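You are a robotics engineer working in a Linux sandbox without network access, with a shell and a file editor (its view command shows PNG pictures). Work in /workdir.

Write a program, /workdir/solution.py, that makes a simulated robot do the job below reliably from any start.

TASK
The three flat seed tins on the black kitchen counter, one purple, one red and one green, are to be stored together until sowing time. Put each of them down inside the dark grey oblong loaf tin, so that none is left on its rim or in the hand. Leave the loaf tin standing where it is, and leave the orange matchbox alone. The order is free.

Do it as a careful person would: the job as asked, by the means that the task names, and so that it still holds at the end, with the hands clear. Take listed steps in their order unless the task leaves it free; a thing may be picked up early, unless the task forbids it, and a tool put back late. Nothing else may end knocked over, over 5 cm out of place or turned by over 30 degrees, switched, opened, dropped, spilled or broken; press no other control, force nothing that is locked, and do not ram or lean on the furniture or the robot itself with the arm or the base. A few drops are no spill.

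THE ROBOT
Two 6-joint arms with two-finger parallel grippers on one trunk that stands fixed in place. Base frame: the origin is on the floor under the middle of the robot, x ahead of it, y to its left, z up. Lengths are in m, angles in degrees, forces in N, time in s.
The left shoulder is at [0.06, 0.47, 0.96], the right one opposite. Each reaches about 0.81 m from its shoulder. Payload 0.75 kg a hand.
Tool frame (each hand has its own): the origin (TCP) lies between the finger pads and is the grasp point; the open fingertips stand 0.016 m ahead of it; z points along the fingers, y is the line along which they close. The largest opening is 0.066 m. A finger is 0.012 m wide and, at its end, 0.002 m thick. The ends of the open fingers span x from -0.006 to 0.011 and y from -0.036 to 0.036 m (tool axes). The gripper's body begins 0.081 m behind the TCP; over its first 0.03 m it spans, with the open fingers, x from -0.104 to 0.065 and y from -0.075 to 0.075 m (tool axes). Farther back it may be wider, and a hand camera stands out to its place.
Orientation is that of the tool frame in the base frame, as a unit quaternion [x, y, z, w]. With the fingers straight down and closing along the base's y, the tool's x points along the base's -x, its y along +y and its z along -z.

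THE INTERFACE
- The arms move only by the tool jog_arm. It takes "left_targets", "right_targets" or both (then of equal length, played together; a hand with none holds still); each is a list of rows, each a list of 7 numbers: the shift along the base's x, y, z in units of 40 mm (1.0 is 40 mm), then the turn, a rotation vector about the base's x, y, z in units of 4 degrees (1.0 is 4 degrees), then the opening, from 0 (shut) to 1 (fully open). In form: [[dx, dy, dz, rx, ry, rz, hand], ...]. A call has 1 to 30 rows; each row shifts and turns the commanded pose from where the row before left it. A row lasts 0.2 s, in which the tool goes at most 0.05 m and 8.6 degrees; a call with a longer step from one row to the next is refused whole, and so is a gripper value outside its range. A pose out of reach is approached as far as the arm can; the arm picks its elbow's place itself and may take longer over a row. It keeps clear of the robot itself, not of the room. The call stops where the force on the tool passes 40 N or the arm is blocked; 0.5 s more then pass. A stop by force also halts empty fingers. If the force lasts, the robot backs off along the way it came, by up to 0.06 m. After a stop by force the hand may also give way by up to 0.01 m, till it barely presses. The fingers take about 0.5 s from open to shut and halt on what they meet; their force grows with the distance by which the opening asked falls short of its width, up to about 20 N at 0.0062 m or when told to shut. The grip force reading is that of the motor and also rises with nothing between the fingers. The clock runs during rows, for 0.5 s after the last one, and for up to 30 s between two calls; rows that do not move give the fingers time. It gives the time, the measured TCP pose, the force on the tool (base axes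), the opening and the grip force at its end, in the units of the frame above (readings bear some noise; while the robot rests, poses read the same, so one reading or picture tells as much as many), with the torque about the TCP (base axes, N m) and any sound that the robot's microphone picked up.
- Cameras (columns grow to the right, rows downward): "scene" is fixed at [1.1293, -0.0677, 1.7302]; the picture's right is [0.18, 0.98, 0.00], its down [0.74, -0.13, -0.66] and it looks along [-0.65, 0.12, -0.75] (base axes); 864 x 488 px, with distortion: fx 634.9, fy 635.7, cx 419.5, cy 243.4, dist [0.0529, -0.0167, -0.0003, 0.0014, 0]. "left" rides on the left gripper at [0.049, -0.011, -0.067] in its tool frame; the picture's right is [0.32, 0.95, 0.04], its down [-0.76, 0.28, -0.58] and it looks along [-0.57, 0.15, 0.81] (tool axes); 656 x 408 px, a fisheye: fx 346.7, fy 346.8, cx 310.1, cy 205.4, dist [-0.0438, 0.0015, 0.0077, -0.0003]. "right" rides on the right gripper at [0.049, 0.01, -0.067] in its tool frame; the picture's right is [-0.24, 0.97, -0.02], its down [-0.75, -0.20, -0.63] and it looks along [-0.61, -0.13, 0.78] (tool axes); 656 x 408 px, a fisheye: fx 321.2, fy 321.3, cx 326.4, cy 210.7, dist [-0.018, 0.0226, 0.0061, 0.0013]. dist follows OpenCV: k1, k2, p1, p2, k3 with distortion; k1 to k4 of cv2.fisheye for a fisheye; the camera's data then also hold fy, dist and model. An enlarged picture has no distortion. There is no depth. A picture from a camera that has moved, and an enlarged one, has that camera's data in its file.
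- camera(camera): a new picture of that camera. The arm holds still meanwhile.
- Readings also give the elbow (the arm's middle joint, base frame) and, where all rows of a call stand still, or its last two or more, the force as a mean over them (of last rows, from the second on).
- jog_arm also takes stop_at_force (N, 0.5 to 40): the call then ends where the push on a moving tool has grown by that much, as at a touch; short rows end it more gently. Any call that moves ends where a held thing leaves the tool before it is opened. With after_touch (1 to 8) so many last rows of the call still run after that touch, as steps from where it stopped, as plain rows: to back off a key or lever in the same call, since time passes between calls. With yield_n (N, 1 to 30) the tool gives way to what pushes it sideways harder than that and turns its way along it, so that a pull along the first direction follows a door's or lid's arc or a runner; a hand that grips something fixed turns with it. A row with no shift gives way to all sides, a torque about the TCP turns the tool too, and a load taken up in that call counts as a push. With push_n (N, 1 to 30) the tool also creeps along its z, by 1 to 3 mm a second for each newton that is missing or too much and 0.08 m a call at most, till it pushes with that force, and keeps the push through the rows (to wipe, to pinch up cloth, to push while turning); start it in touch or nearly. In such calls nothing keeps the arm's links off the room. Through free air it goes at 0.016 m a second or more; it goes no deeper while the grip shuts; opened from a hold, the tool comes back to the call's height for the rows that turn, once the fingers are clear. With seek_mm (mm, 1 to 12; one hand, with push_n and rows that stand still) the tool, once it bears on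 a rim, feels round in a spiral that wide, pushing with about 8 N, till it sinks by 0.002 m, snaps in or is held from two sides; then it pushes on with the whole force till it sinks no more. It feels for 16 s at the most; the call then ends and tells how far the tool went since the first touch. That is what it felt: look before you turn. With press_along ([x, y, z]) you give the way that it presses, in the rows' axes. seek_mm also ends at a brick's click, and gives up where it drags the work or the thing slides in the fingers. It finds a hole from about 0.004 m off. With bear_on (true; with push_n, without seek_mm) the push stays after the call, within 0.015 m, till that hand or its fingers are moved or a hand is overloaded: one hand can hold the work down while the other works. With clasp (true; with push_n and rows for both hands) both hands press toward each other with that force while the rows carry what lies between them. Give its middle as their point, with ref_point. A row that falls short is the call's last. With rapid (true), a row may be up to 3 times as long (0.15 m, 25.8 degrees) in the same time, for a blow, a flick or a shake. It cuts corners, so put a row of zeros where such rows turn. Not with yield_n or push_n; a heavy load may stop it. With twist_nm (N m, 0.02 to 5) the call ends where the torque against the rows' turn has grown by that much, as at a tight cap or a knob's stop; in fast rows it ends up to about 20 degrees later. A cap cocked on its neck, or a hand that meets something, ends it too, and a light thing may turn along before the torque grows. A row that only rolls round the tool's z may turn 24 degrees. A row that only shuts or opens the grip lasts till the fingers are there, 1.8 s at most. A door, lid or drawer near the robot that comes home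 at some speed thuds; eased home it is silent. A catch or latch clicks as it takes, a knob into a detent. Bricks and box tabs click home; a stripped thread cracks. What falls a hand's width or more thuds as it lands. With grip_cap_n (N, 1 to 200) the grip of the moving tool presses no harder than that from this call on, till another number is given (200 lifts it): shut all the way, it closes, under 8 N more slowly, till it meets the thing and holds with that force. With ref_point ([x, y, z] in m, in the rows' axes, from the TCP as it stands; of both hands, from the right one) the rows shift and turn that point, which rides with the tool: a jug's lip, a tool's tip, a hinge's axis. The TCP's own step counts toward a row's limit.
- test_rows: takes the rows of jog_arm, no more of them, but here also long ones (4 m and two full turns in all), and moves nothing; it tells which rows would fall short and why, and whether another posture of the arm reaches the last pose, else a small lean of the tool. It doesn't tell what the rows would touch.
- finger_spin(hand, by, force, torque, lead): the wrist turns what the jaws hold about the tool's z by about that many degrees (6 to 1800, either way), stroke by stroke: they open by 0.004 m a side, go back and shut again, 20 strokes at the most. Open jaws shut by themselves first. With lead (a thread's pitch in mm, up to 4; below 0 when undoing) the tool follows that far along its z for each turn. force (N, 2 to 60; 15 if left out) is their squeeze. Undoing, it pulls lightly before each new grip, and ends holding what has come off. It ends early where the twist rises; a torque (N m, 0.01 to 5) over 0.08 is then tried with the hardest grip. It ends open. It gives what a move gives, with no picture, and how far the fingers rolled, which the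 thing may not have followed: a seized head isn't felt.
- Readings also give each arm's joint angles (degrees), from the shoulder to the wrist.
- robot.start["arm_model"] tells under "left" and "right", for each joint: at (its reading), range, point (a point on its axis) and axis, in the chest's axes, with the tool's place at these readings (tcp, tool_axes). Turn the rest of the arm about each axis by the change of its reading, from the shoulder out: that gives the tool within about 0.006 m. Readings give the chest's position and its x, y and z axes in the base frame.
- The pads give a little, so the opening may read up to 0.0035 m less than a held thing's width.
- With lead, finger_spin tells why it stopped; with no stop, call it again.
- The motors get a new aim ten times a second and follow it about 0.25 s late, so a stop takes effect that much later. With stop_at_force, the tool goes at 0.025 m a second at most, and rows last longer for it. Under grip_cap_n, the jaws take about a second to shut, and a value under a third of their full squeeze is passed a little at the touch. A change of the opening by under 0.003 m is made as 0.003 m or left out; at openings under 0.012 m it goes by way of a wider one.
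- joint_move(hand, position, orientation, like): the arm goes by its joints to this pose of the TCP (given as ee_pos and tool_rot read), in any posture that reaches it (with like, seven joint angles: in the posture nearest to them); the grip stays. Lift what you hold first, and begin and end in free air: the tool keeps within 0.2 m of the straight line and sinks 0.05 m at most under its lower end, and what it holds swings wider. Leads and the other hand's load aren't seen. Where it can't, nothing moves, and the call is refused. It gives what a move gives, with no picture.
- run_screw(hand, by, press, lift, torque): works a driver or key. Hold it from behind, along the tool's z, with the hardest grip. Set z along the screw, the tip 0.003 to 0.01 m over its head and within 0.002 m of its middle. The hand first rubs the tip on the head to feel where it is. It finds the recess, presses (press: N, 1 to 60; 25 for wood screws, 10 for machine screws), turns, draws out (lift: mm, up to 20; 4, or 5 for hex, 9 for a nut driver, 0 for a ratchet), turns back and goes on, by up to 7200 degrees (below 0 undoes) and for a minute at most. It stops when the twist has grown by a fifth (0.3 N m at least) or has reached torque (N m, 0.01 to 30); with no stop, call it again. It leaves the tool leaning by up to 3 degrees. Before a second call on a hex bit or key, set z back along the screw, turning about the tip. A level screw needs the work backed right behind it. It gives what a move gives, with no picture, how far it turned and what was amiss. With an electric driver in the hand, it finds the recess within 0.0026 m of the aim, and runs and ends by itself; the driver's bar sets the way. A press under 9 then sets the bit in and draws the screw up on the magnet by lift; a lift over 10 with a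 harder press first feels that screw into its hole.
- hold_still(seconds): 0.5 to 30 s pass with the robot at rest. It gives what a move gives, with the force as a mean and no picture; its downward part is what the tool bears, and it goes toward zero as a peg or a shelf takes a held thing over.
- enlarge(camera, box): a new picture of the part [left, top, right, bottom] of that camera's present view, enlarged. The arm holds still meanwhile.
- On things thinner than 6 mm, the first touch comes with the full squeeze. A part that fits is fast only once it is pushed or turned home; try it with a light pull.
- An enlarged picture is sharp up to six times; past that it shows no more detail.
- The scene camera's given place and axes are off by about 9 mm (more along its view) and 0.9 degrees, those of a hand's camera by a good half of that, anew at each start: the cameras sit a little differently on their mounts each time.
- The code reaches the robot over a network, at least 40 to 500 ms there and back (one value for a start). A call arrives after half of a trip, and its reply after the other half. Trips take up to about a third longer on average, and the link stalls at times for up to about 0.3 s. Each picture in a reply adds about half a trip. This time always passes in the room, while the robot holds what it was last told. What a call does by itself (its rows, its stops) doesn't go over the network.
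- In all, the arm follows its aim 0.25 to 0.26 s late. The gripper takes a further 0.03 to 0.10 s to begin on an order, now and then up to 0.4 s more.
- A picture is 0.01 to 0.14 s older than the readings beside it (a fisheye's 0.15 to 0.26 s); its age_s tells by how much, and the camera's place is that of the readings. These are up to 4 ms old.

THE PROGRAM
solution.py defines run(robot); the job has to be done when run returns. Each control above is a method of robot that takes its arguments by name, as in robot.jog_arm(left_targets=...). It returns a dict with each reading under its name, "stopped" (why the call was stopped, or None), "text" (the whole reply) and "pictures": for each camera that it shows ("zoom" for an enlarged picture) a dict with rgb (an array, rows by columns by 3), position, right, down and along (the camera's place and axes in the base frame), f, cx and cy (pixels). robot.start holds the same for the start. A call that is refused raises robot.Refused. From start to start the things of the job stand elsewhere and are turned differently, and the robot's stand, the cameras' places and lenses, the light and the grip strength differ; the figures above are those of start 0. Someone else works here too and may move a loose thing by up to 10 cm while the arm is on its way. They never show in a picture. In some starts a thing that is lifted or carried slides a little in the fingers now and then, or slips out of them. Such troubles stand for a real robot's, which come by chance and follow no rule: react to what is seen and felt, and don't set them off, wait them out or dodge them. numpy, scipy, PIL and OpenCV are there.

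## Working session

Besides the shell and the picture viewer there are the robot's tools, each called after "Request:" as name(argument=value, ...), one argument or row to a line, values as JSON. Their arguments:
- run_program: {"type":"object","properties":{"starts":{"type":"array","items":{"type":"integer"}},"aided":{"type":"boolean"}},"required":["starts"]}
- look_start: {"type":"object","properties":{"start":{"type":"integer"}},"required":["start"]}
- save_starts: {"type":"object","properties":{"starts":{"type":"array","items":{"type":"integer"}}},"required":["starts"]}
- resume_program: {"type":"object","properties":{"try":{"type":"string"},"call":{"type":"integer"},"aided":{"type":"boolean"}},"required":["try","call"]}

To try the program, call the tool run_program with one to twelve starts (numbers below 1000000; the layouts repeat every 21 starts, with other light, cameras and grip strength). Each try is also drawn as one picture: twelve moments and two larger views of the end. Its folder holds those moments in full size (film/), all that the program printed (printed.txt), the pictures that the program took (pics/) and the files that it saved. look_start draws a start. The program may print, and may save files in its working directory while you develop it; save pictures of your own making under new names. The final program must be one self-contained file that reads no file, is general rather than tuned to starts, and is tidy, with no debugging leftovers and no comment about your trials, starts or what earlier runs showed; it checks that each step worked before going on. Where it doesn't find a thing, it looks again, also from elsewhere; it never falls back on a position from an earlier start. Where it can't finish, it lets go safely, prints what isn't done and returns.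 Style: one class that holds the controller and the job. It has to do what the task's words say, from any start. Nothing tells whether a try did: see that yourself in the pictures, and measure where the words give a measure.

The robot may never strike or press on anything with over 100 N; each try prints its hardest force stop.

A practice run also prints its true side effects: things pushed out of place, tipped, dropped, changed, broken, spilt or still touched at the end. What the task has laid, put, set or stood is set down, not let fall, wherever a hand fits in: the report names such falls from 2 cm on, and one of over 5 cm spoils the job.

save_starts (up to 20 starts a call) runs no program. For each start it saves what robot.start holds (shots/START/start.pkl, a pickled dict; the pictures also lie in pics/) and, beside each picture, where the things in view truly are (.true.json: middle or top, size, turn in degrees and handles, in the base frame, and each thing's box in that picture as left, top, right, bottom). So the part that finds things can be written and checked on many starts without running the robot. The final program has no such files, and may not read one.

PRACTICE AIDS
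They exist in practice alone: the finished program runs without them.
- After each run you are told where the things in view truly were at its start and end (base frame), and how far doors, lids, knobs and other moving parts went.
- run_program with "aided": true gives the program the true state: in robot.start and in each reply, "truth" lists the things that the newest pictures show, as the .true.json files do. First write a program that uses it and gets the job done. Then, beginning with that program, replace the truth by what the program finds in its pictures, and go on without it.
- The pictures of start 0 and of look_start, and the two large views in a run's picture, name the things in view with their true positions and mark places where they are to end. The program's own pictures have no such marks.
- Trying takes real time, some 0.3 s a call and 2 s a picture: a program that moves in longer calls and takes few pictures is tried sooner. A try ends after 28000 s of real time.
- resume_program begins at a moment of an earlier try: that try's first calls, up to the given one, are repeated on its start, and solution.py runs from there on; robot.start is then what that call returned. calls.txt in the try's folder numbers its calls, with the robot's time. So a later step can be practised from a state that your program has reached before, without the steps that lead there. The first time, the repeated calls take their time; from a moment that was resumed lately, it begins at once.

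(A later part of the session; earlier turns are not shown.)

```bash
cd /workdir && cat src/p3_belief.py src/p4_motion.py
```

```text
class SeedTinJob:
    """Looks, plans and moves the arms until all three seed tins lie in the loaf tin."""

    def __init__(self, robot):
        self.robot = robot
        means, deviations = map(np.concatenate, zip(*UNKNOWNS.values()))
        self.belief = SimpleNamespace(mean=means, cov=np.diag(deviations ** 2))
        self.holder = {}        # for each tin that is found: "counter", "loaf" or a hand
        self.loaf_found = False
        self.matchbox = None    # its outline on the counter
        self.glimpses = {}      # where the scene camera last showed each tin's colour
        self.lost_at = {}       # where each tin was when it was lost from sight
        self.fallen = set()     # tins that slipped from the fingers and have not been set down since
        self.firm_ground = []   # poses at which tins have lain on the counter
        self.reading = robot.start
        self.joints = {hand: inverse(hand, self.read_pose(hand)) for hand in HANDS}
        self.command = dict(self.joints)
        self.heading = {hand: np.zeros(6) for hand in HANDS}
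        self.friction = {hand: JOINT_FRICTION.copy() for hand in HANDS}
        self.extra_sag = {hand: np.zeros(6) for hand in HANDS}
        self.opening = {hand: FULL_GAP for hand in HANDS}
        self.parked = set()
        pictures = robot.start["pictures"]
        self.mount = {hand: inv(self.read_pose(hand)) @ given_pose(pictures[hand]) for hand in HANDS}
        self.finger_fields = {hand: [edge_field(pictures[hand])] for hand in HANDS}

    # ------------------------------------------------------------ what is believed

    def read_pose(self, hand):
        return make_pose(Rotation.from_quat(self.reading[f"{hand}_tool_rot"]).as_matrix(),
                         self.reading[f"{hand}_ee_pos"])

    def gap(self, hand):
        return self.reading[f"{hand}_finger_gap"]

    def value(self, name, state=None):
        return (self.belief.mean if state is None else state)[..., SLOT[name]]

    def size(self, thing, state=None):
        width, ratio, height = np.moveaxis(self.value(f"{thing} size", state), -1, 0)
        return np.stack([width, width * ratio, height], -1)

    def rim_level(self):
        return self.value("counter")[0] + self.size("loaf")[2]

    def arm_errors(self, hand, state=None):
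        """An arm's joint zeros and gains, and the error poses at its base and at its tool."""
        zeros, gains, base, tool, play = (self.value((hand, part), state)
                                          for part in ("zeros", "gains", "base", "tool", "play"))
        return zeros, gains, shift(base), shift(tool) @ nudge(play)

    def tool_at(self, hand, joints, state=None):
        """Where the tool truly is when the joints read so."""
        zeros, gains, base, tool = self.arm_errors(hand, state)
        return base @ forward(hand, joints + zeros + gains * (joints - JOINT_MIDDLE)) @ tool

    def joints_for(self, hand, pose):
        """What the joints have to read for the tool to be truly at a pose."""
        zeros, gains, base, tool = self.arm_errors(hand)
        return (inverse(hand, inv(base) @ pose @ inv(tool)) - zeros + gains * JOINT_MIDDLE) / (1 + gains)

    def reachable(self, hand, pose, reach=FULL_REACH):
        _, _, base, tool = self.arm_errors(hand)
        return base @ lean_to_reach(hand, inv(base) @ pose @ inv(tool), reach) @ tool

    def pose(self, thing, state=None, holder=None):
        """The pose of a hand, a tin, the loaf tin's foot, or the level of flat tins on the counter."""
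        if thing in HANDS:
            return self.tool_at(thing, self.joints[thing], state)
        level = self.value("counter", state) * UP
        if thing == "counter":
            return shift(level + self.size("tin", state) * UP / 2)
        own = self.value(thing, state)
        if thing == "loaf":
            return shift(level + own * [1, 1, 0]) @ turn("z", own[..., 2])
        return (self.pose(holder or self.holder[thing], state) @ shift(own[..., :3])
                @ turn("z", own[..., 3]) @ turn("x", own[..., 4]) @ turn("y", own[..., 5]))

    def pose_in(self, frame, thing):
        return inv(self.pose(frame)) @ self.pose(thing)

    def eye(self, view, state=None):
        if view.camera in HANDS:
            error = self.value((view.camera, "mount"), state)
            return self.tool_at(view.camera, view.joints, state) @ self.mount[view.camera] @ nudge(error)
        place = shift(view.picture["position"])
        return place @ nudge(self.value("scene", state)) @ inv(place) @ given_pose(view.picture)

    def hand_over(self, name, holder, pose, spread, swing):
        """From now on a tin goes with this holder; it is about at this pose."""
        local = inv(self.pose(holder)) @ pose
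        angles = [np.arctan2(-local[0, 1], local[1, 1]), np.arcsin(np.clip(local[2, 1], -1, 1)),
                  np.arctan2(-local[2, 0], local[2, 2])]
        self.holder[name] = holder
        self.belief = restarted(self.belief, name, np.r_[origin(local), angles],
                                np.r_[np.ones(3) * spread, np.ones(3) * swing])

    def is_inside(self, name):
        if name not in self.holder or not self.loaf_found:
            return False
        local, size = self.pose_in("loaf", name), self.size("loaf")
        corners = transform(local, tin_points(self.size("tin")))
        return outside_rim(corners, size).max() < RIM_HALF and local[2, 3] < size[2] - 8 * MM

    # ------------------------------------------------------------ looking

    def take_view(self, camera, zoom_on=None):
        """A new picture, made ready for measuring; the scene's may be enlarged round a point."""
        if zoom_on is None:
            picture = self.robot.camera(camera=camera)["pictures"][camera]
        else:
            whole = self.robot.start["pictures"][camera]
            point = transform(inv(self.eye(SimpleNamespace(camera=camera, picture=whole))), zoom_on[None])[0]
            last = np.subtract(whole["rgb"].shape[1::-1], 1)
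            half = np.minimum(np.array([0.3, 0.17]) * whole["f"] / point[2], last / 2)
            middle = np.clip(project(whole, point), half, last - half)
            box = [int(edge) for edge in np.r_[middle - half, middle + half]]
            picture = self.robot.enlarge(camera=camera, box=box)["pictures"]["zoom"]
        view = SimpleNamespace(camera=camera, picture=picture, rgb=white_balanced(picture),
                               shade=np.log(picture["rgb"].mean(2, dtype=np.float32) + 8),
                               coarse=camera == "scene" and zoom_on is None)
        view.colours = {name: colour_patches(view.rgb, name) for name in TINS + ("orange",)}
        if camera in HANDS:
            view.joints = self.joints[camera] = inverse(camera, given_pose(picture) @ inv(self.mount[camera]))
            if camera in self.finger_fields and self.opening[camera] == FULL_GAP:
                self.calibrate_mount(view)
        return view

    def pixels(self, view, pose, points):
        return project(view.picture, transform(inv(self.eye(view)) @ pose, points))

    def hidden(self, view, thing):
        """A mask of the picture's border and of whatever may be in front of a thing."""
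        mask = np.pad(np.zeros(np.subtract(view.shade.shape, 2), np.uint8), 1, constant_values=1)
        for hand in HANDS if view.camera == "scene" else [view.camera]:
            for finger in finger_corners(self.gap(hand))[..., :3, :]:
                for near, far in zip(finger, finger[1:]):
                    paint_hull(mask, self.pixels(view, self.pose(hand), np.linspace(near, far, 6)))
            if view.camera == "scene":
                for corners in (BODY, BRACKET):
                    paint_hull(mask, self.pixels(view, self.pose(hand), lattice(*corners, (2, 2, 2))))
        top = self.pose(thing)[2, 3] + 5 * MM if thing in self.holder else self.rim_level()
        for name in self.holder:
            if self.pose(name)[2, 3] > top:
                paint_hull(mask, self.pixels(view, self.pose(name), tin_surface(self.size("tin"))))
        if thing != "loaf" and self.holder.get(thing) not in HANDS:
            rim = rim_line(self.size("loaf") + np.array([[2.4], [-2.4]]) * [RIM_HALF, RIM_HALF, 0])
            cv2.fillPoly(mask, np.round(self.pixels(view, self.pose("loaf"), rim)).astype(np.int32), 1)
        return cv2.dilate(mask, np.ones((7, 7) if view.coarse else (11, 11)))

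    def calibrate_mount(self, view):
        """Finds how a hand's camera truly sits, from where it sees the edges of the fingers."""
        hand, picture = view.camera, view.picture
        self.finger_fields[hand].append(edge_field(picture))
        field = np.mean(self.finger_fields[hand], 0)
        points, directions = finger_edges(self.gap(hand))

        def pixels(error, places=points):
            return project(picture, transform(inv(self.mount[hand] @ nudge(error)), places))

        normals = unit(pixels(np.zeros(6), points + 1e-4 * directions) - pixels(np.zeros(6)))[:, ::-1] * [1, -1]
        blurred, bound = cv2.GaussianBlur(field, (0, 0), 2.5), np.r_[[18 * MM] * 3, 0, 0, 0]
        error, _ = search(lambda rows: -edge_strength(blurred, pixels(rows), normals).mean(1), -bound, bound, 12000)
        for reach in (8, 4, 3):
            steps = np.arange(-reach, reach, 0.2)
            lines = pixels(error)[:, None] + steps[:, None] * normals[:, None]
            strength = ndimage.gaussian_filter1d(edge_strength(field, lines, normals[:, None]), 4, axis=1)
            found, clear = lines[np.arange(len(lines)), strength.argmax(1)], strength.max(1) > 0.15
            fit = updated(self.belief, lambda state: clear * (
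                (pixels(self.value((hand, "mount"), state)) - found) * normals).sum(-1) / 1.5)
            error = self.value((hand, "mount"), fit.mean)
        if np.mean(clear & (abs(fit.misses) < 1)) > 0.5:
            self.belief = fit
            del self.finger_fields[hand]

    def fit_rim(self, view, belief, doubt):
        """The belief with the rim fitted to the picture. Its support is by how much the evidence
        for it outweighs doubt."""

        def rim(state):
            return transform(inv(self.eye(view, state)) @ self.pose("loaf", state),
                             rim_line(self.size("loaf", state)))

        points = rim(belief.mean)
        along = unit(np.roll(points, -1, 0) - np.roll(points, 1, 0))
        across, sideways = unit(np.cross(along, self.eye(view)[2, :3])), unit(np.cross(along, points))
        facing, pixels = (across * sideways).sum(1), project(view.picture, points)
        shown = (sample(self.hidden(view, "loaf"), pixels) == 0) & (abs(facing) > 0.35)
        shown &= np.ptp(sample(view.rgb, pixels), axis=1) < 0.12
        if shown.sum() < 24:
            return NO_FIT
        root = np.linalg.cholesky(belief.cov)
        slopes = ((rim(belief.mean + 1e-4 * root.T) - points) * sideways).sum(-1)[:, shown] / facing[shown] / 1e-4
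        points, along, across = points[shown], along[shown], across[shown]
        _, spread, modes = np.linalg.svd(slopes, full_matrices=False)
        modes, step = spread[:8, None] * modes[:8], 0.3 * MM
        half = int(min(3.5 * norm(modes, axis=0).max() + 9 * MM, 0.09) / step)
        steps, each = np.arange(-half, half + 1) * step, np.arange(len(points))
        ridge = ridge_profiles(view, points, along, across, steps)
        blurred = ndimage.gaussian_filter1d(ridge, 3, axis=1)

        def cost(rows):
            cells = np.clip(np.round(rows @ modes / step).astype(int) + half, 0, 2 * half)
            return 0.003 * (rows ** 2).sum(1) - blurred[each, cells].mean(1)

        offsets = search(cost, [-3.5] * 8, [3.5] * 8, 12000)[0] @ modes
        ridge = ridge * (abs(steps - offsets[:, None]) < 2.5 * MM)
        clear = ridge.max(1) > 0.2
        planes = unit(np.cross(along, points + steps[ridge.argmax(1), None] * across))
        noise = np.hypot(1.5 * MM, 1.5 * norm(points, axis=1) / view.picture["f"])
        fit = updated(belief, lambda state: clear * (rim(state)[..., shown, :] * planes).sum(-1) / noise)
        fit.support = np.sum(ridge.max(1) * (abs(fit.misses) < 0.7) - 0.4) - 0.15 * fit.surprise - doubt
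        return fit

    def see_loaf(self, view):
        """Measures the loaf tin; the scene camera also looks for it farther off. Tells whether it was seen."""
        guesses, last = [], self.value("loaf")
        if self.loaf_found:
            guesses.append((loosened(self.belief, "loaf", [0.3 * MM, 0.3 * MM, 0.1 * DEG]), 0))
            guesses.append((loosened(self.belief, "loaf", [6 * MM, 6 * MM, 3 * DEG]), 3.5))
        if view.camera == "scene" or not self.loaf_found:
            reach, spread = ([0.13, 0.13], 5 * MM) if self.loaf_found else ([0.3, 0.65], 15 * MM)
            for place in find_rims(view, self.eye(view), self.rim_level(), self.size("loaf"), last[:2], reach):
                place[2] += np.pi * np.round((last[2] - place[2]) / np.pi)
                guesses.append((restarted(self.belief, "loaf", place, [spread, spread, 3 * DEG]), 7))
        fit = best_of(self.fit_rim(view, *guess) for guess in guesses)
        if fit is NO_FIT:
            return False
        self.belief, self.loaf_found = fit, True
        return True

    def patches(self, view, colour):
        """The patches of a colour round the loaf tin, with their outlines and areas if on the counter."""
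        found = []
        for hull in view.colours[colour][1]:
            ground = on_level(self.eye(view), rays_of(view.picture, hull), self.pose("counter")[2, 3])
            middle, area = ground.mean(0), cv2.contourArea(ground[:, :2].astype(np.float32))
            if norm(middle - origin(self.pose("loaf"))) < 0.55 and middle[0] > 0.2 and 0.0003 < area < 0.03:
                found.append(SimpleNamespace(hull=hull, ground=ground, middle=middle, area=area))
        return found

    def outline(self, view, name, hull, middle):
        """The rays to those parts of a tin's outline that lie near a hull and that nothing hides."""
        spacing = 3.4 * MM * view.picture["f"] / norm(middle - origin(self.eye(view)))
        pixels = sharp_outline(view.rgb, view.colours[name][0], hull, spacing)
        if len(pixels):
            pixels = pixels[sample(self.hidden(view, name), pixels) == 0]
        return rays_of(view.picture, pixels)

    def outlines(self, view, name):
        """The outlines of the largest patches that may be this tin."""
        if self.holder.get(name) in HANDS:
            return [self.outline(view, name, hull, origin(self.pose(name))) for hull in view.colours[name][1][:2]]
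        return [self.outline(view, name, patch.hull, patch.middle) for patch in self.patches(view, name)[:4]]

    def fit_tin(self, view, name, rays, belief, holder, needed, weight):
        """The belief with a tin fitted to an outline. Its support is the weighted number of rays
        that agree, or 0 if their share is less than needed."""
        far = norm(origin(self.eye(view)) - origin(self.pose(name, belief.mean, holder)))
        noise = np.hypot(0.7 * MM / far, 1.6 / view.picture["f"])
        fit = updated(belief, lambda state: miss_angles(
            inv(self.pose(name, state, holder)) @ self.eye(view, state), rays, self.size("tin", state)) / noise)
        share = np.mean(1 / (1 + fit.misses ** 4)) - np.mean(fit.misses > 3) - 0.004 * fit.surprise
        fit.support = (share > needed) * weight * (share * len(rays) - 0.4 * fit.surprise)
        return fit

    def track_tin(self, view, name, outlines):
        """The best fit of a tin at or near its believed place. Below the rim, the loaf tin's wall
        hides too much of a held tin to tell whether it has slid."""
        holder, pose = self.holder[name], self.pose(name)
        expected = hull_of(self.pixels(view, pose, tin_surface(self.size("tin"))))
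        outlines = [rays for rays in outlines + [self.outline(view, name, expected, origin(pose))] if len(rays) >= 20]
        guesses = [AT_REST]
        if holder == "loaf":
            guesses.append(NUDGED)
        if holder == view.camera and pose[2, 3] > self.rim_level() - 0.012:
            guesses.append(SLID)
        return best_of(self.fit_tin(view, name, rays, loosened(self.belief, name, guess["drift"]), holder, 0.63,
                                    guess["weight"]) for guess, rays in product(guesses, outlines))

    def seek_tin(self, view, name, outlines, lies):
        """The best fit of a tin wherever an outline shows it, if it lies in one of these ways."""
        fewest, needed = (45, 0.75) if name in self.holder or not view.coarse else (30, 0.6)
        fits = []
        for rays, (rise, *tilt), yaw in product(outlines, lies["ways"], np.arange(4) * np.pi / 4):
            if len(rays) >= fewest:
                spot = on_level(self.eye(view), rays.mean(0)[None], self.pose("counter")[2, 3] + rise)[0]
                anew = restarted(self.belief, name, [*spot[:2], rise, yaw, *tilt], lies["deviation"])
                fits.append(self.fit_tin(view, name, rays, anew, "counter", needed, 0.85))
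        if name in self.holder:
            place = origin(self.pose(name))
            fits = [fit for fit in fits if norm(origin(self.pose(name, fit.mean, "counter")) - place) < 0.16]
        return best_of(fit for fit in fits if -0.01 < self.value(name, fit.mean)[2] < 0.1)

    def see_tin(self, view, name):
        """Measures a tin where it is believed to be, unless the picture rather shows it elsewhere.
        Tells whether it was seen."""
        holder, outlines = self.holder.get(name), self.outlines(view, name)
        fit = kept = self.track_tin(view, name, outlines) if holder else NO_FIT
        if holder == "counter" or holder not in HANDS and fit is NO_FIT:
            rivals = [rays for rays in outlines if 0.85 * len(rays) > kept.support]
            fit = best_of([kept, self.seek_tin(view, name, rivals, FLAT)])
            if fit is NO_FIT and not view.coarse:
                fit = self.seek_tin(view, name, outlines, ANYHOW)
        if fit is NO_FIT:
            return False
        self.belief = fit
        if fit is not kept:
            self.holder[name] = "counter"
            if len(fit.misses) < 55:
                self.belief = loosened(fit, name, [8 * MM, 8 * MM, 0, 15 * DEG, 0, 0])
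            if outside_rim(origin(self.pose_in("loaf", name)), self.size("loaf")) < -0.02:
                self.hand_over(name, "loaf", self.pose(name), 5 * MM, 8 * DEG)
            elif abs(self.value(name)[2]) < 2 * MM:
                self.firm_ground.append(self.pose(name))
        return True

    def see_matchbox(self, view):
        """Keeps the outline of the most vivid orange patch that is about as large as a matchbox."""
        boxes = [patch for patch in self.patches(view, "orange") if 0.002 < patch.area < 0.014]
        if boxes:
            self.matchbox = max(boxes, key=lambda box: np.ptp(sample(view.rgb, box.hull.mean(0)[None]))).ground

    def look(self, camera, zoom_on=None):
        """Takes a picture and brings the belief up to date. Gives the things that it shows."""
        view, seen = self.take_view(camera, zoom_on), set()
        if camera == "scene" and self.see_loaf(view):
            seen.add("loaf")
        nearest_first = sorted(self.holder, key=lambda name: norm(origin(self.pose(name)) - origin(self.eye(view))))
        seen.update([name for name in nearest_first if self.see_tin(view, name)])
        if camera != "scene" and self.see_loaf(view):
            seen.add("loaf")
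        seen.update([name for name in TINS if name not in self.holder and self.see_tin(view, name)])
        if view.coarse:
            self.see_matchbox(view)
            self.glimpses = {name: [patch.middle for patch in self.patches(view, name) if patch.area < 0.009]
                             for name in TINS}
        return seen

    # ------------------------------------------------------------ moving

    def take_reading(self, hand, reply):
        """Notes where an arm has got to."""
        self.reading = reply
        joints = inverse(hand, self.read_pose(hand))
        keep = 0.95 * np.exp(-norm(joints - self.joints[hand]) / 0.7)
        drift = UNKNOWNS[hand, "play"][1] * np.sqrt(1 - keep ** 2)
        self.belief = loosened(self.belief, (hand, "play"), drift, keep)
        self.joints[hand] = joints

    def lead(self, hand, joints):
        """How far the commands have to be ahead of the joints, against weight and friction."""
        return sag(joints) + self.extra_sag[hand] + self.friction[hand] * self.heading[hand]

    def send(self, hand, commands):
        """Plays joint commands as rows of jog_arm. Tells whether they all ran."""
        rows, before = [], self.command[hand]
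        for command in commands:
            for count in range(1, 200):
                poses = forward(hand, np.linspace(before, command, count + 1))
                steps = np.array([np.r_[(origin(b) - origin(a)) / 0.04, turn_between(a, b) / (4 * DEG)]
                                  for a, b in zip(poses, poses[1:])])
                if norm(steps[:, :3], axis=1).max() < 1.15 and norm(steps[:, 3:], axis=1).max() < 2.1:
                    break
            rows += [step + [float(self.opening[hand] / FULL_GAP)] for step in steps.tolist()]
            before = command
        self.parked.discard(hand)
        for first in range(0, len(rows), 30):
            self.take_reading(hand, self.robot.jog_arm(**{f"{hand}_targets": rows[first:first + 30]}))
            if self.reading["stopped"] or "out of reach" in self.reading["text"]:
                self.command[hand], self.heading[hand] = self.joints[hand], np.zeros(6)
                self.take_command(hand, self.joints[hand] + sag(self.joints[hand]))
                return False
        self.command[hand] = before
        return True

    def take_command(self, hand, joints):
        """Commands a pose outright. Rows only add to the robot's commanded pose, and a high force
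        on either arm resets that for both."""
        joints = np.clip(joints, *JOINT_STOPS)
        pose = forward(hand, joints)
        try:
            self.take_reading(hand, self.robot.joint_move(
                hand=hand, position=origin(pose).tolist(), like=list(self.reading[f"{hand}_joint angles"]),
                orientation=Rotation.from_matrix(pose[:3, :3]).as_quat().tolist()))
        except self.robot.Refused:
            return
        self.command[hand] = self.joints[hand] if self.reading["stopped"] else joints

    def trace(self, hand, poses, pace):
        """Takes the tool through poses on straight lines, pace metres a row. Tells whether it ran through."""
        path = [self.joints[hand]]
        for pose in poses:
            start, goal = origin(self.tool_at(hand, path[-1])), self.joints_for(hand, self.reachable(hand, pose))
            if abs(goal[5] - path[-1][5]) > 340 * DEG:
                goal[5] = path[-1][5]
            count = 2 + int(max(norm(origin(pose) - start) / pace, abs(goal - path[-1]).max() / (6 * DEG)))
            shares = (1 - np.cos(np.linspace(0, np.pi, count + 1)[1:, None])) / 2
            sweep = path[-1] + shares * (goal - path[-1])
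            line = make_pose(self.tool_at(hand, sweep)[:, :3, :3], start + shares * (origin(pose) - start))
            change = self.joints_for(hand, self.reachable(hand, line)) - sweep
            path += list(sweep + (change + np.pi) % (2 * np.pi) - np.pi)
        commands = []
        for index, joints in enumerate(path):
            ahead = path[min(index + 2, len(path) - 1)] - joints
            self.heading[hand] = np.where(abs(ahead) > 0.08 * DEG, np.sign(ahead), self.heading[hand])
            commands.append(joints + self.lead(hand, joints))
        if not self.send(hand, np.clip(commands, *JOINT_STOPS)):
            return False
        unexpected = self.command[hand] - self.joints[hand] - self.lead(hand, self.joints[hand])
        unexpected = np.clip(unexpected, -0.6 * DEG, 0.6 * DEG)
        self.extra_sag[hand] = np.clip(self.extra_sag[hand] + 0.4 * unexpected, -DEG, DEG)
        self.friction[hand] = np.clip(self.friction[hand] + 0.12 * unexpected * self.heading[hand],
                                      0.5 * JOINT_FRICTION, 1.8 * JOINT_FRICTION)
        return True

    def move(self, hand, pose, pace=0.025):
        """Moves to a pose. Joint friction alone can stop a stretched arm by force, so such an arm
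        goes on for as long as it gains ground and keeps its load. Tells whether it got there."""
        ways = []
        while not self.trace(hand, [pose], pace):
            now = self.pose(hand)
            ways.append(norm(origin(now) - origin(pose)) + 0.1 * norm(turn_between(now, pose)))
            stuck = len(ways) > 3 and ways[-1] > ways[-4] - 3 * MM
            dropped = self.opening[hand] == 0 and not self.holds(hand)
            if stuck or dropped or self.joints[hand][2] > STRETCHED:
                return False
        return True

    def set_fingers(self, hand, gap, rows=3):
        self.opening[hand] = min(gap, FULL_GAP)
        return self.send(hand, [self.command[hand]] * rows)

    def travel_height(self, hand):
        return self.rim_level() + (0.075 if self.holds(hand) else 0.05)

    def raised(self, hand, pose, by=None):
        """A pose lifted (to the travelling height, if not told), leaning rather than stretching the arm."""
        by = max(self.travel_height(hand) - pose[2, 3], 0) if by is None else by
        reach = (UPPER_ARM + FOREARM) * np.cos(max(self.joints_for(hand, pose)[2], 0) / 2)
        return self.reachable(hand, shift(by * UP) @ pose, np.clip(reach, EASY_REACH, FULL_REACH))

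    def lift(self, hand):
        pose = self.pose(hand)
        return pose[2, 3] > self.travel_height(hand) - 8 * MM or self.move(hand, self.raised(hand, pose), 0.012)

    def travel(self, hand, pose):
        """Goes up and over everything on the counter to above a pose. Tells whether it got there."""
        arrived = self.lift(hand) and self.move(hand, self.raised(hand, pose))
        if arrived:
            self.take_command(hand, self.command[hand])
        return arrived

    def park(self, *hands):
        for hand in hands:
            if hand not in self.parked and self.travel(hand, shift(SHOULDER[hand] + PARKED) @ turn("y", np.pi)):
                self.parked.add(hand)
```

```bash
cd /workdir && cat src/p5_plan.py src/p6_job.py
```

```text
    # ------------------------------------------------------------ planning (costs are in mm of fall)

    def terrain(self, without=None):
        """A function that gives the height of what lies under points, widened by a margin in mm."""
        loaf, size, level = self.pose("loaf"), self.size("loaf"), self.value("counter")[0]
        corner, cells = origin(loaf) * [1, 1, 0] - [0.4, 0.5, 0], (801, 1001)
        ground = lattice(corner, corner + [0.8, 1.0, 0], cells + (1,))
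        out = outside_rim(transform(inv(loaf), ground), size)
        wall = np.interp(out, [-WALL_INSET, -RIM_HALF], [LOAF_FLOOR, size[2]])
        heights = level + wall * (out < RIM_HALF)
        for name, holder in self.holder.items():
            if name != without and holder not in HANDS:
                near = norm(ground - origin(self.pose(name)) * [1, 1, 0], axis=1) < 0.06
                heights[near] = np.maximum(heights[near], box_top(self.pose(name), self.size("tin"), ground[near]))
        maps = {0: heights.reshape(cells[::-1]).astype(np.float32)}
        if self.matchbox is not None:
            box = np.zeros_like(maps[0])
            paint_hull(box, (self.matchbox - corner)[:, :2] / MM, float(level + 0.035))
            maps[0] = np.maximum(maps[0], box)

        def height(points, margin=0):
            if margin not in maps:
                maps[margin] = cv2.dilate(maps[0], cv2.getStructuringElement(cv2.MORPH_ELLIPSE, (2 * margin + 1,) * 2))
            column, row = (np.clip(((points[..., k] - corner[k]) / MM + 0.5).astype(int), 0, cells[k] - 1)
                           for k in (0, 1))
            return maps[margin][row, column]

        return height

    @staticmethod
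    def overlap(height, pose, points, margin):
        """How far points at a pose would have to rise to be clear of the terrain."""
        placed = transform(pose, points)
        return (height(placed, margin) - placed[..., 2]).max(-1)

    def gripper(self, hand, gap):
        """The gripper's points, with some air under all but the fingertips."""
        points = gripper_points(gap, origin(self.mount[hand] @ nudge(self.value((hand, "mount")))))
        return points + np.interp(points[:, 2:], [-0.06, 0.01], [3 * MM, 0]) * UP

    def strain(self, hand, pose):
        """The cost of a pose for being near or beyond the ends of the joints' travel."""
        joints = self.joints_for(hand, pose)
        excess = abs(joints - np.clip(joints, *JOINT_COMFORT)) / DEG
        stretch = np.clip(1 - joints[..., 2] / (45 * DEG), 0, 0.6)
        return (0.5 * excess + 0.3 * excess ** 2).sum(-1) + 4 * stretch

    def plan_view(self, hand, point):
        """A pose above everything from which the hand's camera looks steeply down on a point."""
        aim = unit(np.array([0.0, -0.12, 1.0]))

        def poses(rows):
            yaw, pitch, roll, side, far = rows.T
            axes = turn("z", yaw) @ turn("y", np.pi + pitch) @ turn("x", roll)
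            sight = far[..., None] * unit(aim + side[..., None] * [1, 0, 0])
            return shift(point) @ axes @ shift(-origin(self.mount[hand] @ shift(sight)))

        def cost(rows):
            tool = poses(rows)
            slant = np.arccos(unit(origin(tool @ self.mount[hand]) - point)[:, 2])
            way = abs(self.joints_for(hand, tool) - self.joints[hand]).max(1)
            low = np.maximum(self.travel_height(hand) - tool[:, 2, 3], 0)
            return (3 * self.strain(hand, tool) + 5 * low / MM + 40 * slant ** 2 + 2 * way
                    + 20 * rows[:, 3] ** 2 + 60 * rows[:, 4] + 5 * (rows[:, 1:3] ** 2).sum(1))

        return poses(search(cost, [-np.pi, -0.6, -0.6, -0.5, 0.18], [np.pi, 0.6, 0.6, 0.5, 0.4], 2000)[0])

    def plan_set_down(self, hand, held, height, near=None):
        """The tool pose at which a tin (at held in the tool frame) rests in the loaf tin, and its cost.
        Low, flat places are cheap, and so are those that leave floor for a second tin at the near end."""
        loaf, size, tin_size = self.pose("loaf"), self.size("loaf"), self.size("tin")
        gripper, tin = self.gripper(hand, abs(held[1, :3]).round() @ tin_size + 5 * MM), tin_points(tin_size)
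        floor, hauls = loaf[2, 3] + LOAF_FLOOR, np.array([self.haul(name) for name in self.holder])
        first_of_two = "loaf" not in self.holder.values() and np.sum(hauls < FLOOR_REACH) > 1

        def poses(rows):
            x, y, yaw, pitch, roll = rows.T
            tool = (loaf @ shift(np.stack([x, y, 0 * x], -1)) @ turn("z", yaw) @ turn("x", roll)
                    @ turn("y", np.pi + pitch) @ shift(-origin(held)))
            by_tin = self.overlap(height, tool @ held, tin, 1)
            rise = np.maximum(by_tin, self.overlap(height, tool, gripper, 3))
            return shift(rise[..., None] * UP) @ tool

        def cost(rows):
            tool = poses(rows)
            placed = tool @ held
            corners = transform(inv(loaf) @ placed, tin)
            support = height(origin(placed)[:, None] + lattice([-0.006] * 3, [0.006] * 3, (2, 2, 1))).min(1)
            fall, pile = (placed[:, 2, 3] - tin_size[2] / 2 - support) / MM, (support - floor) / tin_size[2]
            beyond = outside_rim(corners, size).max(1) + RIM_HALF + 6 * MM
            room = (corners[..., 1] * np.sign(loaf[0, 1])).min(1) + size[1] / 2 - RIM_HALF - WALL_INSET
            cramped = np.interp(room - tin_size[1], [0.01, 0.025, 0.05], [1, 0.3, 0])
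            return (self.strain(hand, tool) + 0.5 * fall + 0.2 * np.maximum(fall - 11, 0) ** 2 + 4 * pile + 5 * pile ** 2
                    + 10 * np.maximum(beyond, 0) / MM + 25 * (1 - abs(placed[:, 2, 2]))
                    + 3 * (1 + tool[:, 2, 2]) - 30 * abs(rows[:, 1]) + 14 * first_of_two * cramped)

        bound = np.array([0.025, size[1] / 2 - 0.04, np.pi, 0.9, 0.7])
        if near is None:
            row, total = search(cost, -bound, bound)
        else:
            bound = np.array([0.008, 0.01, 0.1, 0.1, 0.1])
            row, total = search(lambda rows: cost(rows) + 2 * norm((rows - near.row) / bound, axis=1),
                                near.row - bound, near.row + bound, 1200)
        return SimpleNamespace(pose=poses(row), cost=total, row=row)

    @staticmethod
    def grip_frame(tin, side):
        """Tool axes at a tin's middle: closing across its width (its thickness if it is on edge), pointing down."""
        closing = np.where(abs(tin[..., 2, :1]) < 0.7, tin[..., :3, 0], tin[..., :3, 2]) * np.sign(side)[..., None]
        down = unit(closing * closing[..., 2:] - UP)
        return make_pose(np.stack([np.cross(closing, down), closing, down], -1), origin(tin))

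    def grip_width(self, tin):
        return self.size("tin")[0 if abs(tin[2, 0]) < 0.7 else 2]

    def grips(self, hand, tin, width, rows, height, onward):
        """Tool poses and costs of grips on a tin; rows: side, pitch, roll, twist, offset from its middle."""
        side, pitch, roll, twist, offset = rows.T
        tool = (self.grip_frame(tin, side) @ shift(offset[..., None] * [1, 0, 0]) @ turn("z", twist)
                @ turn("x", roll) @ turn("y", pitch) @ shift(-PINCH))
        gap = min(width + 0.02, FULL_GAP)
        rise = np.maximum(self.overlap(height, tool, self.gripper(hand, gap), 3) + 1.5 * MM, 0)
        tool = shift(rise[..., None] * UP) @ tool
        high = (rise + gap / 2 * abs(np.sin(roll))) / MM
        room = (gap - width / np.cos(twist) - 0.012 * abs(np.tan(twist)) - 0.012 * abs(roll)) / MM
        return tool, (self.strain(hand, tool) + np.interp(pitch, PITCHES, onward[hand]) + 0.5 * high + 0.6 * high ** 2
                      + 60 * twist ** 2 + 2 * np.maximum(min(7, (gap - width) / MM) - room, 0) ** 2
                      + 5 * pitch ** 2 + 0.05 * (offset / MM) ** 2)

    def set_down_costs(self, hand, height):
        """What the set-down costs for each pitch of the grip."""
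        grips = shift(PINCH) @ turn("y", -PITCHES) @ turn("z", np.pi / 2)
        return np.array([self.plan_set_down(hand, held, height).cost for held in grips])

    def plan_grip(self, hand, name, height, onward):
        """The best grip on a tin, as the tool's pose in the tin's frame, and its cost."""
        tin = self.pose(name)
        width = self.grip_width(tin)
        row, cost = search(lambda rows: self.grips(hand, tin, width, rows, height, onward)[1],
                           [-1, PITCHES[0], -0.15, -0.25, -0.012], [1, PITCHES[-1], 0.15, 0.25, 0.012])
        return SimpleNamespace(step=self.carry, hand=hand, cost=cost, row=row,
                               path=inv(tin) @ self.grips(hand, tin, width, row[None], height, onward)[0])

    def pushes(self, tin, rows):
        """The poses of a tin and of the tool through straight pushes (by step and row), and the risk of
        slipping off; rows: which side, place along it, the push's slant and length, the tool's three turns."""
        side, place, slant, length, yaw, pitch, roll = rows.T
        size, face = self.size("tin"), turn("z", side * np.pi / 2)
        depth, half, _ = abs(size / 2 @ face[:, :3, :3]).T
        axes = inv(make_pose(tin[:3, :3], 0) @ face) @ turn("z", yaw) @ turn("y", np.pi + pitch) @ turn("x", roll)
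        tip, root = (transform(axes, finger_corners(PUSHING_GAP)[:, k, [0, 3]].reshape(-1, 3)) for k in (0, 1))
        rise = 4 * MM - size[2] / 2 - tip[..., 2].min(1)
        shares = (0.25 * size[2] - rise[:, None] - tip[..., 2]) / np.maximum((root - tip)[..., 2], 9 * MM)
        edges = tip + (root - tip) * np.maximum(shares, 0)[..., None]
        start = np.c_[depth - edges[..., 0].min(1), place * half - edges[..., 1].mean(1), rise]
        way, moved, risk = -turn("z", slant)[:, :3, 0], [shift(0 * start)], 0
        places = start + np.linspace(0, length, 13)[..., None] * way
        for at in places[1:]:
            back = moved[-1][:, :3, :3]
            local, heading = (edges + (at - origin(moved[-1]))[:, None]) @ back, (way[:, None] @ back)[:, 0]
            finger = local[np.arange(len(rows)), local[..., 0].argmin(1)] * [1, 1, 0]
            advance = np.maximum(depth - finger[:, 0], 0) / np.maximum(-heading[:, 0], 0.3)
            shove = (advance * (abs(finger[:, 1]) < half - TIN_EDGE))[:, None] * heading * [1, SIDEWAYS_DRAG, 0]
            arm = finger - shove
            swing = np.cross(arm, shove)[:, 2] / (FRICTION_RADIUS ** 2 + (arm ** 2).sum(1))
            step = shift(finger) @ turn("z", swing) @ shift(-arm)
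            moved.append(moved[-1] @ step)
            risk += np.maximum(abs(finger[:, 1]) / half - 0.55, 0)
        tools = tin @ face @ shift(np.r_[[start - 8 * MM * way], places[::3]]) @ axes
        return tin @ face @ np.array(moved[::3]) @ inv(face), tools, risk

    def plan_push(self, hand, taker, name, height, onward):
        """The tool's poses (in the tin's frame) that push a tin to where the hand taker grips it easily."""
        tin, size = self.pose(name), self.size("tin")
        gripper, outline = self.gripper(hand, PUSHING_GAP), tin_points(size)[1::2]
        whole, to_loaf = self.terrain(), inv(self.pose("loaf"))
        ground = np.concatenate([*transform(to_loaf @ [tin, *self.firm_ground], outline), rim_line(self.size("loaf"))])

        def cost(rows):
            tins, tools, risk = self.pushes(tin, rows[:, :7])
            grip = np.pad(rows[:, 7:], ((0, 0), (0, 3)))
            nearly, fully = (self.grips(taker, end, size[0], grip, height, onward)[1] for end in tins[-2:])
            hits = [self.overlap(whole, tools[0], gripper, 3), *self.overlap(height, tools[1::2], gripper, 5),
                    self.overlap(height, tins[2], outline, 0), self.overlap(height, tins[4], outline, 12)]
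            spin = np.ptp(self.joints_for(hand, tools[::5])[..., 5], axis=0)
            end = origin(to_loaf @ tins[-1])
            unknown = norm(end - np.clip(end, ground.min(0), ground.max(0)), axis=1)
            return (10 + 30 * np.log1p((0.3 * nearly + 0.7 * fully) / 30) + self.strain(hand, tools[::5]).sum(0)
                    + np.dot([20, 20, 20, 20, 1, 1], np.maximum(np.add(hits, 2 * MM), 0)) / MM
                    + 100 * (spin > np.pi) + unknown / MM
                    + 6 * risk + 40 * rows[:, 3] + 6 * (rows[:, [2, 5, 6]] ** 2).sum(1))

        low, high = [-0.9, -0.65, 0.015, -np.pi, -0.9, -0.6, -1, -0.6], [0.9, 0.65, 0.15, np.pi, 0.9, 0.6, 1, 0.6]
        bests = [search(cost, [side, *low], [side, *high], 7000) for side in range(4)]
        row, total = min(bests, key=lambda best: best[1])
        return SimpleNamespace(step=self.push, hand=hand, cost=total, row=row,
                               path=inv(tin) @ self.pushes(tin, row[None, :7])[1][:, 0])

    def plan_step(self, name):
        """The best thing to do with a tin: to carry it with either hand, or to push it to a better place first."""
        height, tin = self.terrain(without=name), self.pose(name)
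        costs = np.array([self.set_down_costs(hand, height) for hand in HANDS])
        onward = dict(zip(HANDS, costs - costs.min()))
        plans = [self.plan_grip(hand, name, height, onward) for hand in HANDS]
        if min(plan.cost for plan in plans) > 20 and tin[2, 3] < self.pose("counter")[2, 3] + 6 * MM:
            plans += [self.plan_push(hand, taker, name, height, onward) for taker in HANDS
                      for hand in {taker, self.nearest_hand(origin(tin))} if onward[taker].min() < 40]
        return min(plans, key=lambda plan: plan.cost)

    # ------------------------------------------------------------ the steps of the job

    def is_near(self, hand, pose, tolerance):
        """Whether the TCP is within so many mm of a pose: level across the jaws, along them, and in height."""
        error, closing = origin(self.pose(hand)) - origin(pose), unit(pose[:3, 1] * [1, 1, 0])
        return np.all(abs(np.array([np.cross(closing, UP), closing, UP]) @ error) < np.multiply(tolerance, MM))

    def settle(self, hand, pose, tolerance, pace, tries=3):
        """Moves to a pose and makes up for what the soft joints fall short. Tells whether nothing stopped it."""
        for _ in range(tries):
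            if not self.move(hand, pose, pace):
                return False
            if self.is_near(hand, pose, tolerance):
                break
        return True

    def holds(self, hand):
        return self.opening[hand] == 0 and self.gap(hand) > self.size("tin")[2] - 7 * MM

    def is_stored(self, name):
        return self.is_inside(name) and name not in self.fallen

    def forget(self, name):
        self.lost_at[name] = [origin(self.pose(name))]
        del self.holder[name]

    @staticmethod
    def nearest_hand(point):
        return min(HANDS, key=lambda hand: norm(point - SHOULDER[hand]))

    def haul(self, name):
        """How far the arm that is nearest to a tin has to reach for the loaf tin."""
        return norm(origin(self.pose("loaf")) - SHOULDER[self.nearest_hand(origin(self.pose(name)))])

    def inspect(self, hand, point):
        """Looks down on a point with a hand's camera, the other arm out of the way. Gives the things seen."""
        self.park(OTHER[hand])
        self.lift(hand)
        self.opening[hand] = FULL_GAP
        self.travel(hand, self.plan_view(hand, point))
        return self.look(hand)

    def approach(self, hand, name, local, stages):
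        """Steers the tool by pictures to a pose in a tin's frame, in stages of (rise, tolerance).
        Tells whether it got there with the tin and the loaf tin still in their places."""
        height, planned = self.terrain(without=name), self.pose_in("loaf", name)

        def goal(rise):
            tool = self.pose(name) @ local
            closing = unit(tool[:3, 1] * [1, 1, 0])
            back = closing * (closing @ tool[:3, 2]) - tool[:3, 2]
            tool = shift(rise * back / back[2] * [1, 1, 0]) @ tool
            clear = self.overlap(height, tool, self.gripper(hand, self.opening[hand]), 3) if rise > 0.04 else 0
            return self.raised(hand, tool, max(clear, rise))

        arrived = self.travel(hand, goal(stages[0][0]))
        self.see_loaf(self.take_view("scene"))
        if not arrived or far_apart(planned, self.pose_in("loaf", name)):
            return False
        for rise, tolerance in stages:
            for _ in range(3):
                if not self.settle(hand, goal(rise), 0.75 * np.array(tolerance), 0.005 + 0.15 * rise, 3 if rise else 1):
                    return False
                if name not in self.look(hand) or far_apart(planned, self.pose_in("loaf", name)):
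                    return False
                if self.is_near(hand, goal(rise), tolerance):
                    break
                if not self.is_near(hand, goal(rise), 9 + rise / MM):
                    return False
        return True

    def pick_up(self, hand, name, grip):
        """Grips a tin (with the tool at grip in its frame) and lifts it. Tells whether it is in the hand."""
        width = self.grip_width(self.pose(name))
        self.opening[hand] = min(width + 0.02, FULL_GAP)
        stages = ((0.06, (15, 8, 15)), (0.023, (5, 2, 4)), (0, (6, 4, 2.5)))
        if not self.approach(hand, name, grip, stages):
            return False
        self.set_fingers(hand, 0.0)
        if abs(self.gap(hand) - width) > 7 * MM:
            return False
        held = self.pose_in(hand, name)
        between = held[:3, abs(held[1, :3]).argmax()]
        squared = nudge(np.r_[0, 0, 0, np.cross(between, [0, np.sign(between[1]), 0])]) @ held
        self.hand_over(name, hand, self.pose(hand) @ make_pose(squared[:3, :3], origin(held) * [1, 0, 1]),
                       1.2 * MM, 2.5 * DEG)
        return self.lift(hand) and self.holds(hand)

    def set_down(self, hand, name):
        """Lowers the held tin into the loaf tin, looking at both on the way, and lets go.
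        Tells whether it got that far."""
        plan, rises = None, []
        for _ in range(14):
            loaf, held = self.pose("loaf"), self.pose_in(hand, name)
            if rises or not plan:
                self.look(hand)
                if "loaf" not in self.look("scene", origin(loaf) + 0.05 * UP):
                    self.look("scene")
            if plan and (far_apart(loaf, self.pose("loaf")) or far_apart(held, self.pose_in(hand, name))):
                plan = None
            afresh = plan is None
            plan = self.plan_set_down(hand, self.pose_in(hand, name), self.terrain(), plan)
            if afresh:
                rises, arrived = [0.05, 0.015], self.travel(hand, plan.pose)
            elif rises:
                arrived = self.settle(hand, self.raised(hand, plan.pose, rises.pop(0)), (2.5, 2.5, 6), 0.01)
            else:
                self.settle(hand, plan.pose, (4, 4, 2), 0.004, 2)
                return self.release(hand, name)
            if not self.holds(hand):
                return False
            if not arrived:
                plan = None
        return False

    def release(self, hand, name):
        """Opens the fingers just enough for the tin to lie down. Tells whether they still had it."""
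        if not self.holds(hand):
            return False
        self.set_fingers(hand, self.gap(hand) + 7 * MM)
        self.fallen.discard(name)
        tin = self.pose(name)
        place = np.r_[tin[:2, 3], self.terrain()(origin(tin)) + self.size("tin")[2] / 2]
        self.hand_over(name, "loaf", shift(place) @ turn("z", np.arctan2(tin[1, 0], tin[0, 0])), 7 * MM, 10 * DEG)
        self.belief = loosened(self.belief, "loaf", [2 * MM, 2 * MM, 1 * DEG])
        return True

    def push(self, hand, name, path):
        """Lowers the shut fingers beside a tin and pushes it along a path given in its frame."""
        if self.approach(hand, name, path[0], [(0.045, (15, 15, 15))]):
            start, *onward = self.pose(name) @ path
            self.set_fingers(hand, PUSHING_GAP)
            if all(self.settle(hand, self.raised(hand, start, rise), (3, 3, 2.5), 0.005) for rise in (0.02, 0)):
                self.trace(hand, onward, 0.004)
            self.forget(name)

    def put_back(self, hand, name, home):
        """Empties the hand. A tin that it still holds is put down first, if possible where it came from."""
        if self.holder[name] == hand and self.holds(hand):
            tool = home if self.travel(hand, home) else self.pose(hand)
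            tin, height = tool @ self.pose_in(hand, name), self.terrain()
            rise = max(self.overlap(height, tin, tin_points(self.size("tin")), 1),
                       self.overlap(height, tool, self.gripper(hand, self.gap(hand)), 3))
            if self.holds(hand):
                self.move(hand, self.raised(hand, tool, rise), 0.005)
        if self.holder[name] == hand and not self.holds(hand):
            self.fallen.add(name)
            print(f"The {name} tin slipped from the fingers.")
        if self.opening[hand] == 0:
            self.set_fingers(hand, self.gap(hand) + 8 * MM)

    def carry(self, hand, name, path):
        """Takes a tin over into the loaf tin and looks whether it lies there."""
        home = self.pose(name) @ path[0]
        try:
            stored = self.pick_up(hand, name, path[0]) and self.set_down(hand, name)
        finally:
            self.put_back(hand, name, home)
        if self.holder[name] == hand or stored and name not in self.inspect(hand, origin(self.pose(name))):
            self.forget(name)

    def store(self, name):
        """One attempt at getting a tin into the loaf tin, or at least to a better place.
        Tells whether another attempt makes sense."""
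        hand = self.nearest_hand(origin(self.pose(name)))
        if name not in self.inspect(hand, origin(self.pose(name))):
            self.forget(name)
        elif not self.is_stored(name):
            plan = self.plan_step(name)
            if plan.hand != hand:
                self.inspect(plan.hand, origin(self.pose(name)))
                plan = self.plan_step(name)
            if plan.cost > (AWKWARD if self.is_inside(name) else HOPELESS):
                return False
            self.park(OTHER[plan.hand])
            plan.step(plan.hand, name, plan.path)
            self.lift(plan.hand)
        return True

    def search_for(self, thing):
        """Looks for a thing from the scene camera with the arms away, then from above wherever it may be.
        Tells whether it was found."""
        self.park(*HANDS)
        if thing in self.look("scene"):
            return True
        spots = [*self.glimpses.get(thing, [])[:2], *self.lost_at.get(thing, []),
                 *transform(self.pose("loaf"), LOOKOUTS)]
        spots = np.multiply(spots, [1, 1, 0]) + origin(self.pose("counter"))
        return any(thing in self.inspect(self.nearest_hand(spot), spot) for spot in spots)

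    def next_thing(self, attempts):
        """What to see to next, if anything. A tin that fell into the loaf tin is laid down anew before
        another can cover it. Then comes what is missing, then the tins beside the arm that is nearer
        to the loaf tin, for it to fill the far end."""
        waiting = [name for name in TINS if not self.is_stored(name)] if self.loaf_found else ["loaf"]
        return min((thing for thing in waiting if attempts[thing] < MOST_ATTEMPTS), default=None,
                   key=lambda thing: (not self.is_inside(thing), attempts[thing] // 3,
                                      thing in self.holder and self.haul(thing)))

    def work(self):
        """Sees to one thing after another, until a look with both arms away shows nothing more to do."""
        attempts = dict.fromkeys(TINS + ("loaf",), 0)
        self.park(*HANDS)
        self.look("scene")
        while thing := self.next_thing(attempts):
            promising = self.store(thing) if thing in self.holder else self.search_for(thing)
            attempts[thing] += 1 if promising else 4
            if not self.next_thing(attempts):
                self.park(*HANDS)
            self.look("scene")

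    def run(self):
        try:
            self.work()
        except self.robot.Refused as refusal:
            print(f"Stopped early, because the robot refused a call: {refusal}")
        left_out = [name for name in TINS if not self.is_inside(name)]
        if not self.loaf_found:
            print("Not done: the loaf tin was not found, so no seed tin is stored.")
        elif left_out:
            print(f"Not done: these seed tins were not seen inside the loaf tin: {', '.join(left_out)}.")
        elif self.fallen:
            print(f"Not done: these seed tins lie in the loaf tin as they fell: {', '.join(self.fallen)}.")
        else:
            print("Done: all three seed tins lie inside the loaf tin.")


def run(robot):
    SeedTinJob(robot).run()
```

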